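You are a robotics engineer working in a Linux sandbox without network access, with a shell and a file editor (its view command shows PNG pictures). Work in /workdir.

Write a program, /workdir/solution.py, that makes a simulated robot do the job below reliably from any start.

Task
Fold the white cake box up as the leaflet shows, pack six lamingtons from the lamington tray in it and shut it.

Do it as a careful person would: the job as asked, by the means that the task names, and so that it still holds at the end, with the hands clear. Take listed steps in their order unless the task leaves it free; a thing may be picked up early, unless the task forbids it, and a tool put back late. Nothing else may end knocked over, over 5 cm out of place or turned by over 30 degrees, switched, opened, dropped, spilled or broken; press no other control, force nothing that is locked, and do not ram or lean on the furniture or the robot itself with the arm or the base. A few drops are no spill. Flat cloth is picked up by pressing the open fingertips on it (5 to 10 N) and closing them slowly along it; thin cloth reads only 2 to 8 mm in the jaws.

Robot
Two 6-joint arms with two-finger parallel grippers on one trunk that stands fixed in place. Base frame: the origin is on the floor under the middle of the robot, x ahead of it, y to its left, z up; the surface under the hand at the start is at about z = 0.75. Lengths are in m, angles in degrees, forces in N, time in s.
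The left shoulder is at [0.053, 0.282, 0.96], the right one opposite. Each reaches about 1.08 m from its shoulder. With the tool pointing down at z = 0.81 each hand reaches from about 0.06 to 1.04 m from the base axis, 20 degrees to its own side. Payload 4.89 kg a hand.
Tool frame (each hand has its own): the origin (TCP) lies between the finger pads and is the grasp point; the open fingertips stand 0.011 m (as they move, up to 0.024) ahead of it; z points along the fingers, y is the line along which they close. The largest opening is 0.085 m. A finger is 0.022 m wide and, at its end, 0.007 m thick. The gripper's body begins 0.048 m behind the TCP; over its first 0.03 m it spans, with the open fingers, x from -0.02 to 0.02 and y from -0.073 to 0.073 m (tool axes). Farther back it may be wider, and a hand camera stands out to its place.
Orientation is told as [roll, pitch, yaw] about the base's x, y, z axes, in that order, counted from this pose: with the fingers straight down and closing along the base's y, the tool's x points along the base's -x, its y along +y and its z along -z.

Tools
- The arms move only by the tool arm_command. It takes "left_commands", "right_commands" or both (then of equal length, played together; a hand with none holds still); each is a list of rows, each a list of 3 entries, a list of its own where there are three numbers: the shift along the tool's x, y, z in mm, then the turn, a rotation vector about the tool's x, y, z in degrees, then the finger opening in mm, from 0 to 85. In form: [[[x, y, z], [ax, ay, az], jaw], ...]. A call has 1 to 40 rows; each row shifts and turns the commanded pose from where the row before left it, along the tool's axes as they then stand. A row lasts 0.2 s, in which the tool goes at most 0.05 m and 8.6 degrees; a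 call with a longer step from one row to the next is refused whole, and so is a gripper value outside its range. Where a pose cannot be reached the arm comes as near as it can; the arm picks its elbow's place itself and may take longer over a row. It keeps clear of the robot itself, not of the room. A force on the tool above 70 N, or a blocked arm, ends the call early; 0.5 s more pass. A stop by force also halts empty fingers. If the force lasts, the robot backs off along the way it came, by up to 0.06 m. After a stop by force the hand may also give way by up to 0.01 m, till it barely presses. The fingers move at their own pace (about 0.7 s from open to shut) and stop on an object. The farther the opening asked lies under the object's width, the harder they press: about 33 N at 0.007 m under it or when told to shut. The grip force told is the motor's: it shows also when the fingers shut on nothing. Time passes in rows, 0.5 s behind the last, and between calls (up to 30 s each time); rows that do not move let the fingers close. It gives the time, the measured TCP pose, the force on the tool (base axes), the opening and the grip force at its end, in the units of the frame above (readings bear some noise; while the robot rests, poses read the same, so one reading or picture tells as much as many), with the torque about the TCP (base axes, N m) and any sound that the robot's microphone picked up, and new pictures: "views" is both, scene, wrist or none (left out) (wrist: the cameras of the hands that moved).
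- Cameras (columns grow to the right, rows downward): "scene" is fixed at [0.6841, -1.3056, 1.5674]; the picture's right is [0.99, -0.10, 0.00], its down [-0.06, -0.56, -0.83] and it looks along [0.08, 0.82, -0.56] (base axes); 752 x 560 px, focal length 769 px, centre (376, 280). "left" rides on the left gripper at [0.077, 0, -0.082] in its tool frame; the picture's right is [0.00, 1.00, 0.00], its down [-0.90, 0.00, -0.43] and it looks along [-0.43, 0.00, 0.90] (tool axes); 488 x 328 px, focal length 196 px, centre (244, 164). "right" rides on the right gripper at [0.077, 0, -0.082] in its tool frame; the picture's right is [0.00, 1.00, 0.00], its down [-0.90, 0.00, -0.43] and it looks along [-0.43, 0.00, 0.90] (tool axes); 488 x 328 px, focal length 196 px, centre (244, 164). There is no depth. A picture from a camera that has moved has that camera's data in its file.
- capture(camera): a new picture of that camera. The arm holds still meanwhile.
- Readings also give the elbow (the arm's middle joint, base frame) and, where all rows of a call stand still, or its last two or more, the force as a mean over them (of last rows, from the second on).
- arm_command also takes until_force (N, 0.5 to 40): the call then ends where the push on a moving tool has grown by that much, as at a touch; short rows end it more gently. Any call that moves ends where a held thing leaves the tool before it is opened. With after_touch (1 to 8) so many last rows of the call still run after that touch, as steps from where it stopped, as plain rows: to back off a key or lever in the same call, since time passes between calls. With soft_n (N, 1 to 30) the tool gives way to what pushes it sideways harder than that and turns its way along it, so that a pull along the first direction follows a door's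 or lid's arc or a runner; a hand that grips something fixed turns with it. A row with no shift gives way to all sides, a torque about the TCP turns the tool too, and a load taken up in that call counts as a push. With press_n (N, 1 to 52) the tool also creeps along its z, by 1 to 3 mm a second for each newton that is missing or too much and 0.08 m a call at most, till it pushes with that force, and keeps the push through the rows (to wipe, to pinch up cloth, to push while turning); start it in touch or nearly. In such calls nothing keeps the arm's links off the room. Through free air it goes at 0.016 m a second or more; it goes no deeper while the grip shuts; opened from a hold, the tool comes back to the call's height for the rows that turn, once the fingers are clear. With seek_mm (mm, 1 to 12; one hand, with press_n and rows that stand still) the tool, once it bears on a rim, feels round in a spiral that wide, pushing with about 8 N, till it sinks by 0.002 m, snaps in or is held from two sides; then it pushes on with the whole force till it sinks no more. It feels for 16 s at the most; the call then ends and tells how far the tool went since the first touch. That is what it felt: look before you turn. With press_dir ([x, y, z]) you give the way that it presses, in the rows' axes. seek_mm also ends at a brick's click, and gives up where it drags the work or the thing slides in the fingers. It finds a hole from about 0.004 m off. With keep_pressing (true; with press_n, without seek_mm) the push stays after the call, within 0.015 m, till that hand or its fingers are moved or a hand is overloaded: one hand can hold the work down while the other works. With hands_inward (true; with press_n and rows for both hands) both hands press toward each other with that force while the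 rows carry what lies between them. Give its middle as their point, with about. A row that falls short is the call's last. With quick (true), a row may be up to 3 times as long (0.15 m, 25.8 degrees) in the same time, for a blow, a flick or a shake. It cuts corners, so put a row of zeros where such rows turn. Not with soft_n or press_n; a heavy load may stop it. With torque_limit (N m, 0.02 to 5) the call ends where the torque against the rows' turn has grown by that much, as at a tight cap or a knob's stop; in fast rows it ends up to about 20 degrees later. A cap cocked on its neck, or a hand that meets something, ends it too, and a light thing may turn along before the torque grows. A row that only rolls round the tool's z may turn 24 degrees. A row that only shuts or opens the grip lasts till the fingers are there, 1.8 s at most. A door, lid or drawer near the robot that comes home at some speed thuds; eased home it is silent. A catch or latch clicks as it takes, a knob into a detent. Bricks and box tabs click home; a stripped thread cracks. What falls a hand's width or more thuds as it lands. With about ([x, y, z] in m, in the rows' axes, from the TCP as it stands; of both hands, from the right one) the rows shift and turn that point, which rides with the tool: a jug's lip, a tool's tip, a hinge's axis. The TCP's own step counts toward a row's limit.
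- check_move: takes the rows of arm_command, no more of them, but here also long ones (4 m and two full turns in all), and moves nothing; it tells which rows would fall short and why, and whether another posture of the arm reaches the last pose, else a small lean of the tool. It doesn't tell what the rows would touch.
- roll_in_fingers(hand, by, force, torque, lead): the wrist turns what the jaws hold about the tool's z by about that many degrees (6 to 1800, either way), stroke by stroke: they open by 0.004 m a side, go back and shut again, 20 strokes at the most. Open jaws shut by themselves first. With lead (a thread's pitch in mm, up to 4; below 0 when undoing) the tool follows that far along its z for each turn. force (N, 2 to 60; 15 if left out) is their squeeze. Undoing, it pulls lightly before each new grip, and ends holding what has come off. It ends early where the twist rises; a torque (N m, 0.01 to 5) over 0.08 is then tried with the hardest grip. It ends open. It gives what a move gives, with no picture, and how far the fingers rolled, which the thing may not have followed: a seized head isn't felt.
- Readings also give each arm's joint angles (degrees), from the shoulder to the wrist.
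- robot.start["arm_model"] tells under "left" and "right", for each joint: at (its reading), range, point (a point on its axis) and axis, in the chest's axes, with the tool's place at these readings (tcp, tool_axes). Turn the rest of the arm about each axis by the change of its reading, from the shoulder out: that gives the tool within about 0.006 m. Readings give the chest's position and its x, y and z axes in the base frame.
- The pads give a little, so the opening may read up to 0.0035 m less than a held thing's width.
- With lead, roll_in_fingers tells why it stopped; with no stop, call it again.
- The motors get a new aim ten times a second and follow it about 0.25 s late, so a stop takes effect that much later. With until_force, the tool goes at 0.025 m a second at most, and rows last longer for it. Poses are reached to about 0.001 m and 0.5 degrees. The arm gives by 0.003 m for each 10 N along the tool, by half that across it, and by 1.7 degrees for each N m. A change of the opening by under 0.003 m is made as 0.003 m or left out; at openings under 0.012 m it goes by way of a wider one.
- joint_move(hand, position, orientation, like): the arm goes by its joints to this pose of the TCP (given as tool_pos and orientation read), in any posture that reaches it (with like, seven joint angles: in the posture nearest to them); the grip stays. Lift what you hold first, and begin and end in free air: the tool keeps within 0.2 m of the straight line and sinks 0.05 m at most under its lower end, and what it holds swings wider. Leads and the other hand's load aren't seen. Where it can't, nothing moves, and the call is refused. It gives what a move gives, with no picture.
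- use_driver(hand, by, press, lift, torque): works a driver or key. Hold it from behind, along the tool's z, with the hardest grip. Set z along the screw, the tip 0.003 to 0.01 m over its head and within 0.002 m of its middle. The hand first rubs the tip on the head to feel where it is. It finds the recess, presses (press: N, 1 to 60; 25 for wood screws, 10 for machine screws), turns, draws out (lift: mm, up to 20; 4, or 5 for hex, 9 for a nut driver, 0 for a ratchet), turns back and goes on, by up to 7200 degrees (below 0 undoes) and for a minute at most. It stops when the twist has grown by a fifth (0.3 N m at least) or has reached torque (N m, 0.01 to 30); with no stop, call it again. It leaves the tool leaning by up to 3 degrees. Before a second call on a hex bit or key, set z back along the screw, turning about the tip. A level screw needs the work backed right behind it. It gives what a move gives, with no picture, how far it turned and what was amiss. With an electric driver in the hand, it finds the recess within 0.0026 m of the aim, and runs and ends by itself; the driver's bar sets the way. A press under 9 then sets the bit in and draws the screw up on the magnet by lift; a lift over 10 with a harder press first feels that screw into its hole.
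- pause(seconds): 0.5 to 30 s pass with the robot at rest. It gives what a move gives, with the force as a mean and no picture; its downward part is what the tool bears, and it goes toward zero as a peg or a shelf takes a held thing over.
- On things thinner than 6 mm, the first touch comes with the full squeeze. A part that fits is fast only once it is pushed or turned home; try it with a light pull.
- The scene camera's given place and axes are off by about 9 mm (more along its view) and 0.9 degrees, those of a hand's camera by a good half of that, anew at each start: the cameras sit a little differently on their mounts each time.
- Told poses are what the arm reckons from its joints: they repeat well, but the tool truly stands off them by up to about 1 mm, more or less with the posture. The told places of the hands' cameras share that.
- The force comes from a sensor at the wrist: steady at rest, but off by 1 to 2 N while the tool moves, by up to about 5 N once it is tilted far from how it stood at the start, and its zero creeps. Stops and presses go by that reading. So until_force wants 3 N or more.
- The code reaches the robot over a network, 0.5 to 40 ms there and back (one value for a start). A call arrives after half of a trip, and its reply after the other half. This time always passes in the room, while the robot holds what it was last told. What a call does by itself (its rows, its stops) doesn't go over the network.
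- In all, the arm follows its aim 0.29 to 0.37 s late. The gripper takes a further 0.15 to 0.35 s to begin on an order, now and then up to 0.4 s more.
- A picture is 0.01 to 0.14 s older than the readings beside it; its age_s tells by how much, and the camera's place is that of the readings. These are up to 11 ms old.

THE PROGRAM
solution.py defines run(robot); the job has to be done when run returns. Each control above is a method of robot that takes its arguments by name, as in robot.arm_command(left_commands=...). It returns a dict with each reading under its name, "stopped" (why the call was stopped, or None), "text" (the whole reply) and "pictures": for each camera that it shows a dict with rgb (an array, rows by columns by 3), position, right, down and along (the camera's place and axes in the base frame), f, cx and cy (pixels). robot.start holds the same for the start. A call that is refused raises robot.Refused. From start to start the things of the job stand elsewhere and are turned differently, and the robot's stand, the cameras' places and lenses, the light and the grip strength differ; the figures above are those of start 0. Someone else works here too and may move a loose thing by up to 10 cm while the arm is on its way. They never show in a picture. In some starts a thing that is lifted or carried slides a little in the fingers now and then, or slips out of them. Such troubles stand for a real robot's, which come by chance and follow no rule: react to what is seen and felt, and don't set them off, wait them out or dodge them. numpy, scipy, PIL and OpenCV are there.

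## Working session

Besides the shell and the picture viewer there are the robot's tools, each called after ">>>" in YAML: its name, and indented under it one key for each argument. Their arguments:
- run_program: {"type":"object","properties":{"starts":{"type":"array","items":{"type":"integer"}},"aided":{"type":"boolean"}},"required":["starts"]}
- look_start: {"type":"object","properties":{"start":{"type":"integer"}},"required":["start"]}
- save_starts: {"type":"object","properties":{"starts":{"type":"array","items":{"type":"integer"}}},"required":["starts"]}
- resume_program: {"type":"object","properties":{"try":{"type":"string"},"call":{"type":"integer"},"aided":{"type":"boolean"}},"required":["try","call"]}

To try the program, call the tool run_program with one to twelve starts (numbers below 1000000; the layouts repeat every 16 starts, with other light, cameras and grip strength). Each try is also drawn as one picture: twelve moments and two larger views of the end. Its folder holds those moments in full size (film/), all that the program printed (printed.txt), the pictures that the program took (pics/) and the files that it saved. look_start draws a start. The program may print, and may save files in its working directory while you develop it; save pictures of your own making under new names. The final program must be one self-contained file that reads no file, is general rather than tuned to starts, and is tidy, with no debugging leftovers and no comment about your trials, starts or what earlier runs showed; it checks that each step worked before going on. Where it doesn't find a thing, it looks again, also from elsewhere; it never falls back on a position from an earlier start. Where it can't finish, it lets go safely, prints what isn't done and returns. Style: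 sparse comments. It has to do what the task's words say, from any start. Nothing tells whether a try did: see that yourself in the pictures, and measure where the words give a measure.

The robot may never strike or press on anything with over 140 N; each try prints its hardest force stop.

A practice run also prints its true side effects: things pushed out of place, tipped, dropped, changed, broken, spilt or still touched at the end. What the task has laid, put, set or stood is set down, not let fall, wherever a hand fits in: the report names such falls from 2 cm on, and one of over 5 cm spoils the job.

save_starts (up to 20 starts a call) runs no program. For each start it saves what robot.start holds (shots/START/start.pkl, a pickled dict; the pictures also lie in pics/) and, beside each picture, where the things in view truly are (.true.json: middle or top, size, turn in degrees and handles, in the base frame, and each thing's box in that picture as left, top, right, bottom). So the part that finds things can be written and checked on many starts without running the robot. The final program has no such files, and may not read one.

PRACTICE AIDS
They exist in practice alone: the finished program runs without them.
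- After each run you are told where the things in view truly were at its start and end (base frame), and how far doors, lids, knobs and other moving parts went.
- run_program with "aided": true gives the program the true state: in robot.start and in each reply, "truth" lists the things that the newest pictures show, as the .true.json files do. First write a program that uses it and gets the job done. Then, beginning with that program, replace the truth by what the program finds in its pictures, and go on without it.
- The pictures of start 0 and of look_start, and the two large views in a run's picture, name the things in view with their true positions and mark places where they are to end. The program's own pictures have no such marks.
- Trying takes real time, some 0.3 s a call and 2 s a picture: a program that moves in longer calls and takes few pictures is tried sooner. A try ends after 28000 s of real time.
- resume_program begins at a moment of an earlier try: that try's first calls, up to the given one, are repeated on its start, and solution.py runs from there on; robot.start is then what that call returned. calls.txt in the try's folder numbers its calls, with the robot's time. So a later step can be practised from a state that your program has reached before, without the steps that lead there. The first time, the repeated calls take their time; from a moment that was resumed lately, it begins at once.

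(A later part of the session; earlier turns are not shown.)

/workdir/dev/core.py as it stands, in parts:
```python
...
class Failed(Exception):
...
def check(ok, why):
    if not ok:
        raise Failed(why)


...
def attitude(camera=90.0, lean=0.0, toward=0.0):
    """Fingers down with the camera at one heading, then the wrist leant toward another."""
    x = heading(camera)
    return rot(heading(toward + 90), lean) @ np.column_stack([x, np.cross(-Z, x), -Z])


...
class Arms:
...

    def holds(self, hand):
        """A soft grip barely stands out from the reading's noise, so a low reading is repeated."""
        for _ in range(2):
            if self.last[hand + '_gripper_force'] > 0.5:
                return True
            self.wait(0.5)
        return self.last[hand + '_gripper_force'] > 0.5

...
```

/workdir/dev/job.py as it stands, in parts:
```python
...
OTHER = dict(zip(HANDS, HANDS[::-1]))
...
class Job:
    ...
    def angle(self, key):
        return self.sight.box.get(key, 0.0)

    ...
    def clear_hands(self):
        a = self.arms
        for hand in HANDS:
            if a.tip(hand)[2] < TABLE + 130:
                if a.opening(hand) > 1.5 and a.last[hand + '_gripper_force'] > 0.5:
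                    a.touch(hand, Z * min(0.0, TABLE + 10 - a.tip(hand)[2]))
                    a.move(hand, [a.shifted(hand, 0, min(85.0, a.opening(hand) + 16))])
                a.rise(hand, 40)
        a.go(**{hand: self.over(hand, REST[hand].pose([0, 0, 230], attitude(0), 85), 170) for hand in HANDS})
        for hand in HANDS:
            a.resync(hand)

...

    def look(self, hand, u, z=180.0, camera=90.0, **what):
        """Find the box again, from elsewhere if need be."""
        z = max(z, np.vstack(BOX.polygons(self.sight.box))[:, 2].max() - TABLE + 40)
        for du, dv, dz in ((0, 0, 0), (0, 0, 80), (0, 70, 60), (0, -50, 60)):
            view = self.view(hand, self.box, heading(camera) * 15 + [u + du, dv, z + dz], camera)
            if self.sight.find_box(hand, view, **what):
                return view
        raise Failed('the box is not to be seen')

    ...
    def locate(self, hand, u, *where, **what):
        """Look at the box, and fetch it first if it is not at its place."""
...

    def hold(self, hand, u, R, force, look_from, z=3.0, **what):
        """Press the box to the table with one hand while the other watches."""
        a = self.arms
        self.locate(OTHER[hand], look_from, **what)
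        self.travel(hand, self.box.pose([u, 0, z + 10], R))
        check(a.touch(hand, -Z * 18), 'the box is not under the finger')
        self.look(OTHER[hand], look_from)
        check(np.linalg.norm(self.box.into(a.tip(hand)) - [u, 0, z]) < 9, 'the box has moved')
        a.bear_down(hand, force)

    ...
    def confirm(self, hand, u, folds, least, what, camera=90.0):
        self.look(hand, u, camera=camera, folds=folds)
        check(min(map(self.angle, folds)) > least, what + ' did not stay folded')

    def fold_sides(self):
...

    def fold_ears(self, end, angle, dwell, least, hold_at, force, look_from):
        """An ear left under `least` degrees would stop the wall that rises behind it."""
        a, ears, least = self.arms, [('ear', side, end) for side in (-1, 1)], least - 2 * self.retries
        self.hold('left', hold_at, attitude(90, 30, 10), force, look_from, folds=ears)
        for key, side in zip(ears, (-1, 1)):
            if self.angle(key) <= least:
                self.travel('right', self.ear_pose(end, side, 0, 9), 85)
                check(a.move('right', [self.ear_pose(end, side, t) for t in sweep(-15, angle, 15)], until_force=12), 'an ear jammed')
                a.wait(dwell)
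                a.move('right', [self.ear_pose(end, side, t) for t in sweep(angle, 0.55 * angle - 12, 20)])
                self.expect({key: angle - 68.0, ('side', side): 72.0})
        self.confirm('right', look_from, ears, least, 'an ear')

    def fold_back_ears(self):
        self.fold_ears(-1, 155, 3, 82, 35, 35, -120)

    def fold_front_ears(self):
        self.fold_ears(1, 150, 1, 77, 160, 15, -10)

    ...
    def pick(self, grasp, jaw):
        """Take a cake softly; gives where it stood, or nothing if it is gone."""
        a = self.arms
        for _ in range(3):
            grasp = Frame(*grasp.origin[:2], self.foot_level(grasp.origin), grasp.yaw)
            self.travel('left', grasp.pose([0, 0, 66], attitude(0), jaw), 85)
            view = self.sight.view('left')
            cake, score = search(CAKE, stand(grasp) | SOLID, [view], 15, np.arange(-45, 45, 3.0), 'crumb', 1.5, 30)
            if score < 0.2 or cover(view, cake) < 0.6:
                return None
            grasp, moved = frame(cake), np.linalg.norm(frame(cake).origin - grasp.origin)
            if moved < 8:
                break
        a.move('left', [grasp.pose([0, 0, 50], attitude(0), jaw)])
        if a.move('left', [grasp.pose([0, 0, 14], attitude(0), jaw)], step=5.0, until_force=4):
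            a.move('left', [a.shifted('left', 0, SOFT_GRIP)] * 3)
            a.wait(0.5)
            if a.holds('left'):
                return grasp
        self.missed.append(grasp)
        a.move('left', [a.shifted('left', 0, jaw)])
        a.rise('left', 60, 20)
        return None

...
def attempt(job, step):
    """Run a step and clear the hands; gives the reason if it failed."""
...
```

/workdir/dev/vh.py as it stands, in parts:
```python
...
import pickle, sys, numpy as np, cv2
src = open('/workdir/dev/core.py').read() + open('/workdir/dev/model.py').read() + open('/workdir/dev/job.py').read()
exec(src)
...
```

```bash
cd /workdir && grep -h "set_down" runs/057*/log.txt runs/054*/log.txt | awk '{print $NF}' | tr -d z | sort -n | awk '{a[NR]=$1} END{print NR, a[1], a[int(NR/2)], a[NR-2], a[NR-1], a[NR]}'; python3 - <<'E'
p='/workdir/dev/job.py'; s=open(p).read()
def rep(a,b):
    global s
    assert s.count(a)==1,(s.count(a),a)
    s=s.replace(a,b)
rep("""    def look(self, hand, u, z=180.0, camera=90.0, **what):
        \"\"\"Find the box again, from elsewhere if need be.\"\"\"
""","""    def look(self, hand, u, z=180.0, camera=90.0, aside=0.0, **what):
        \"\"\"Find the box again, from elsewhere if need be.\"\"\"
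        aside += (0, 35, -25)[self.retries % 3]
""")
rep("[u + du, dv, z + dz]","[u, aside + dv, z + dz]")
rep("for du, dv, dz in ((0, 0, 0), (0, 0, 80), (0, 70, 60), (0, -50, 60)):","for dv, dz in ((0, 0), (0, 80), (60, 60), (-40, 60)):")
rep("""    def hold(self, hand, u, R, force, look_from, z=3.0, **what):
        \"\"\"Press the box to the table with one hand while the other watches.\"\"\"
        a = self.arms
        self.locate(OTHER[hand], look_from, **what)
""","""    def hold(self, hand, u, R, force, look_from, z=3.0, camera=90.0, folds=()):
        \"\"\"Press the box to the table with one hand while the other watches; `folds` may be done from an earlier attempt.\"\"\"
        a = self.arms
        self.locate(OTHER[hand], look_from, camera=camera, folds=folds if self.retries else ())
""")
rep("""        self.look(hand, u, camera=camera, folds=folds)
        check(min(map(self.angle, folds)) > least, what + ' did not stay folded')
""","""        unseen = folds
        for aside in (0, 50):
            self.look(hand, u, camera=camera, aside=aside, folds=unseen)
            unseen = [key for key in unseen if self.angle(key) <= least]
            if not unseen:
                return
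        raise Failed(what + ' did not stay folded')
""")
rep("""    def fold_ears(self, end, angle, dwell, least, hold_at, force, look_from):""","""    def fold_ears(self, end, angle, dwell, least, hold_at, force):""")
rep("""        self.hold('left', hold_at, attitude(90, 30, 10), force, look_from, folds=ears)
""","""        self.hold('left', hold_at, attitude(90, 30, 10), force, -15, folds=ears)
""")
rep("self.confirm('right', look_from, ears, least, 'an ear')","self.confirm('right', -15, ears, least, 'an ear')")
rep("self.fold_ears(-1, 155, 3, 82, 35, 35, -120)","self.fold_ears(-1, 155, 3, 82, 45, 35)")
rep("self.fold_ears(1, 150, 1, 77, 160, 15, -10)","self.fold_ears(1, 152, 1, 76, 160, 15)")
rep("a.last[hand + '_gripper_force'] > 0.5:","a.holds(hand):")
rep("            if a.holds('left'):","            if a.holds('left', 0.55):")
open(p,'w').write(s)
p='/workdir/dev/core.py'; s=open(p).read()
rep("""    def holds(self, hand):""","""    def holds(self, hand, least=0.3):""")
s=s.replace("self.last[hand + '_gripper_force'] > 0.5","self.last[hand + '_gripper_force'] > least")
open(p,'w').write(s)
E
grep -h "e-+=58" runs/05[47]*/log.txt; grep -n "def brace_front" -A2 dev/job.py; grep -n "def clear_hands" -A12 dev/job.py
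```

```text
78 14.2 15.5 16.7 16.8 16.8
222s #23 r box 709 -198 94.1 sh0.83 err[0.2 0.8 0.1] e-+=58/-1 e++=-2/-1 s-=72/71 s+=71/71
404:    def brace_front(self, force, **what):
405-        self.hold('left', 77, attitude(0, 20, 0), force, -150, 57, **what)
406-
61:    def clear_hands(self):
62-        a = self.arms
63-        for hand in HANDS:
64-            if a.tip(hand)[2] < TABLE + 130:
65-                if a.opening(hand) > 1.5 and a.holds(hand):
66-                    a.touch(hand, Z * min(0.0, TABLE + 10 - a.tip(hand)[2]))
67-                    a.move(hand, [a.shifted(hand, 0, min(85.0, a.opening(hand) + 16))])
68-                a.rise(hand, 40)
69-        a.go(**{hand: self.over(hand, REST[hand].pose([0, 0, 230], attitude(0), 85), 170) for hand in HANDS})
70-        for hand in HANDS:
71-            a.resync(hand)
72-
73-    def visit(self, hand, place, at, camera):
```

```bash
cd /workdir && wc -l dev/core.py dev/model.py dev/job.py dev/dbg.py && cat dev/mk.sh
```

```text
  206 dev/core.py
  359 dev/model.py
  617 dev/job.py
   96 dev/dbg.py
 1278 total
#!/bin/sh
# usage: mk.sh part...   (parts in dev/, concatenated after core.py)
cd /workdir; { cat dev/core.py; for p in "$@"; do cat dev/$p.py; done; } > solution.py; python3 -m py_compile solution.py
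```

```bash
cd /workdir && cat dev/core.py
```

```text
import re

import numpy as np
import cv2
from scipy.spatial.transform import Rotation as Rot

HANDS = ('left', 'right')
DOWN = np.diag([-1.0, 1.0, -1.0])
X, Y, Z = np.eye(3)
HALF = 1.5
TIP_X, TIP_Y = 11.0, 4.7
SIDE_REST = 76.0


class Failed(Exception):
    pass


def check(ok, why):
    if not ok:
        raise Failed(why)


def rot(axis, deg):
    axis = np.asarray(axis, float)
    return Rot.from_rotvec(axis / np.linalg.norm(axis) * np.radians(deg)).as_matrix()


def heading(deg):
    return np.array([np.cos(np.radians(deg)), np.sin(np.radians(deg)), 0.0])


def attitude(camera=90.0, lean=0.0, toward=0.0):
    """Fingers down with the camera at one heading, then the wrist leant toward another."""
    x = heading(camera)
    return rot(heading(toward + 90), lean) @ np.column_stack([x, np.cross(-Z, x), -Z])


def finger_length(jaw):
    return np.interp(jaw, [0, 10, 20, 30, 40, 50, 60, 70, 85], [24.0, 24.5, 24.3, 23.6, 22.5, 21.1, 19.2, 16.6, 11.2])


def sweep(start, end, step):
    return np.linspace(start, end, int(np.ceil(abs(end - start) / step)) + 1)[1:]


class Frame:
    """A level frame on the table. All lengths are in mm."""

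    def __init__(self, x, y, z, yaw):
        self.origin, self.yaw, self.R = np.array([x, y, z], float), yaw, rot(Z, yaw)

    def out(self, p):
        return self.origin + np.asarray(p, float) @ self.R.T

    def into(self, p):
        return (np.asarray(p, float) - self.origin) @ self.R

    def pose(self, p, R, jaw=0.0, x=0.0, y=0.0):
        """The tool pose that puts the point (x, y) of the fingertips' plane at p."""
        R = self.R @ R
        return self.out(p) - R @ [x, y, finger_length(jaw)], R, jaw


class Arms:
    def __init__(self, robot):
        self.robot, self.last = robot, robot.start
        self.aim = {h: self.measured(h) + (min(85.0, self.opening(h)),) for h in HANDS}

    def measured(self, hand):
        turn = Rot.from_euler('xyz', self.last[hand + '_orientation'], degrees=True)
        return np.array(self.last[hand + '_tool_pos']) * 1000, turn.as_matrix() @ DOWN

    def opening(self, hand):
        return self.last[hand + '_opening'] * 1000

    def force(self, hand):
        return np.array(self.last[hand + '_contact_force'])

    def holds(self, hand, least=0.3):
        """A soft grip barely stands out from the reading's noise, so a low reading is repeated."""
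        for _ in range(2):
            if self.last[hand + '_gripper_force'] > least:
                return True
            self.wait(0.5)
        return self.last[hand + '_gripper_force'] > least

    def tip(self, hand):
        p, R = self.measured(hand)
        return p + R[:, 2] * finger_length(self.opening(hand))

    def resync(self, hand):
        self.aim[hand] = self.measured(hand) + (self.aim[hand][2],)

    def shifted(self, hand, by, jaw=None):
        p, R, j = self.aim[hand]
        return p + by, R, j if jaw is None else jaw

    def steps(self, hand, way, step, turn):
        p, R, _ = self.aim[hand]
        poses = []
        for q, Q, jaw in way:
            spin = Rot.from_matrix(R.T @ Q).as_rotvec(degrees=True)
            n = max(1, int(np.ceil(max(np.linalg.norm(q - p) / step, np.linalg.norm(spin) / turn) - 1e-6)))
            for k in np.arange(1, n + 1) / n:
                poses.append((p + (q - p) * k, R @ Rot.from_rotvec(spin * k, degrees=True).as_matrix(), jaw))
            p, R = q, Q
        return poses

    def rows(self, hand, poses):
        rows = []
        for (p, R, _), (q, Q, jaw) in zip([self.aim[hand]] + poses, poses):
            spin = Rot.from_matrix(R.T @ Q).as_rotvec(degrees=True)
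            rows.append([(R.T @ (q - p)).tolist(), spin.tolist(), float(jaw)])
        return rows

    def go(self, step=45.0, turn=8.4, left=None, right=None, carrying=False, **options):
        """Follow a way of poses with one hand or both; tells whether it ran to its end without a touch."""
        ways = {h: w for h, w in zip(HANDS, (left, right)) if w}
        while True:
            ways = {h: self.steps(h, w, step, turn) for h, w in ways.items()}
            n = max(map(len, ways.values()))
            ways = {h: w + w[-1:] * (n - len(w)) for h, w in ways.items()}
            done = min(n, 40)
            self.last = self.robot.arm_command(**{h + '_commands': self.rows(h, w[:done]) for h, w in ways.items()}, **options)
            stop = self.last['stopped']
            for h, w in ways.items():
                self.aim[h] = w[done - 1]
                if stop or 'press_n' in options or 'out of reach' in self.last['text']:
                    self.resync(h)
            check(not carrying or any(map(self.holds, ways)), 'a lamington slipped')
            if stop:
                if 'as was asked' in stop:
                    return False
                row = re.search(r'row (\d+)', stop)
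                check(row and 'left the tool' in stop, stop)
                done = int(row.group(1)) - 1
            if done == n:
                return True
            ways = {h: w[done:] for h, w in ways.items()}

    def move(self, hand, way, **options):
        return self.go(**{hand: way}, **options)

    def wait(self, seconds):
        self.last = self.robot.pause(seconds=seconds)

    def touch(self, hand, by, force=3.0):
        return not self.move(hand, [self.shifted(hand, by)], step=2.0, until_force=force)

    def bear_down(self, hand, force, way=None, **options):
        down = self.aim[hand][1].T @ -Z
        return self.move(hand, way or [self.aim[hand]] * 3, press_n=force, press_dir=down.tolist(), keep_pressing=True, **options)

    def rise(self, hand, height, step=10.0):
        self.move(hand, [self.shifted(hand, Z * height)], step=step)
        self.resync(hand)


class Crease:
    """A flap's hinge, seen at one place along it; `out` is the heading of the flat flap."""

    def __init__(self, u, v, out, width):
        self.at, self.heading, self.out, self.width = np.array([u, v, HALF]), out, heading(out), width

    def point(self, angle, radius):
        """A point on the flap's outer face."""
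        c, s = np.cos(np.radians(angle)), np.sin(np.radians(angle))
        return self.at + self.out * (radius * c + HALF * s) + Z * (radius * s - HALF * c)

    def push_point(self, angle, lap=10.0):
        """Where a fingertip's edge stands when it holds the flap at that angle."""
        if angle <= 90:
            return self.point(angle, self.width) - Z * lap
        return self.point(angle, self.width - lap)


def front_point(wall, roll, radius, off=HALF):
    """A point on the outer face of the inner wall, with the front wall and the roll-over at these angles."""
    arm = lambda t: X * np.cos(np.radians(t)) + Z * np.sin(np.radians(t))
    hinge = np.array([74, 0, HALF]) + 55 * arm(wall) + 6.6 * arm(wall + roll / 2)
    return hinge + radius * arm(wall + roll) + off * arm(wall + roll - 90)


def lid_hinge(back):
    hinge = Crease(-74, 0, 180, 139.5)
    hinge.at = hinge.point(back, 55) - hinge.point(back, 0) + hinge.at
    return hinge


class Pusher:
    """Two slightly parted fingers, side by side along a flap's edge."""
    JAW = 20.0
    REACH = JAW / 2 + TIP_Y

    def __init__(self, box, crease, camera, toward):
        self.box, self.crease, self.camera, self.toward = box, crease, camera, toward

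    def pose(self, p, finger, lean=0.0, swing=0.0):
        """Finger +1 is the one the wrist leans over; a positive swing draws it back from the flap."""
        out, along, R = self.crease.out, heading(self.toward), attitude(self.camera)
        x, y = -TIP_X * np.sign(R[:, 0] @ out), finger * self.REACH * np.sign(R[:, 1] @ along)
        R = rot(np.cross(along, out), swing) @ attitude(self.camera, lean, self.toward)
        return self.box.pose(p + along * finger * self.REACH, R, self.JAW, x, y)
```

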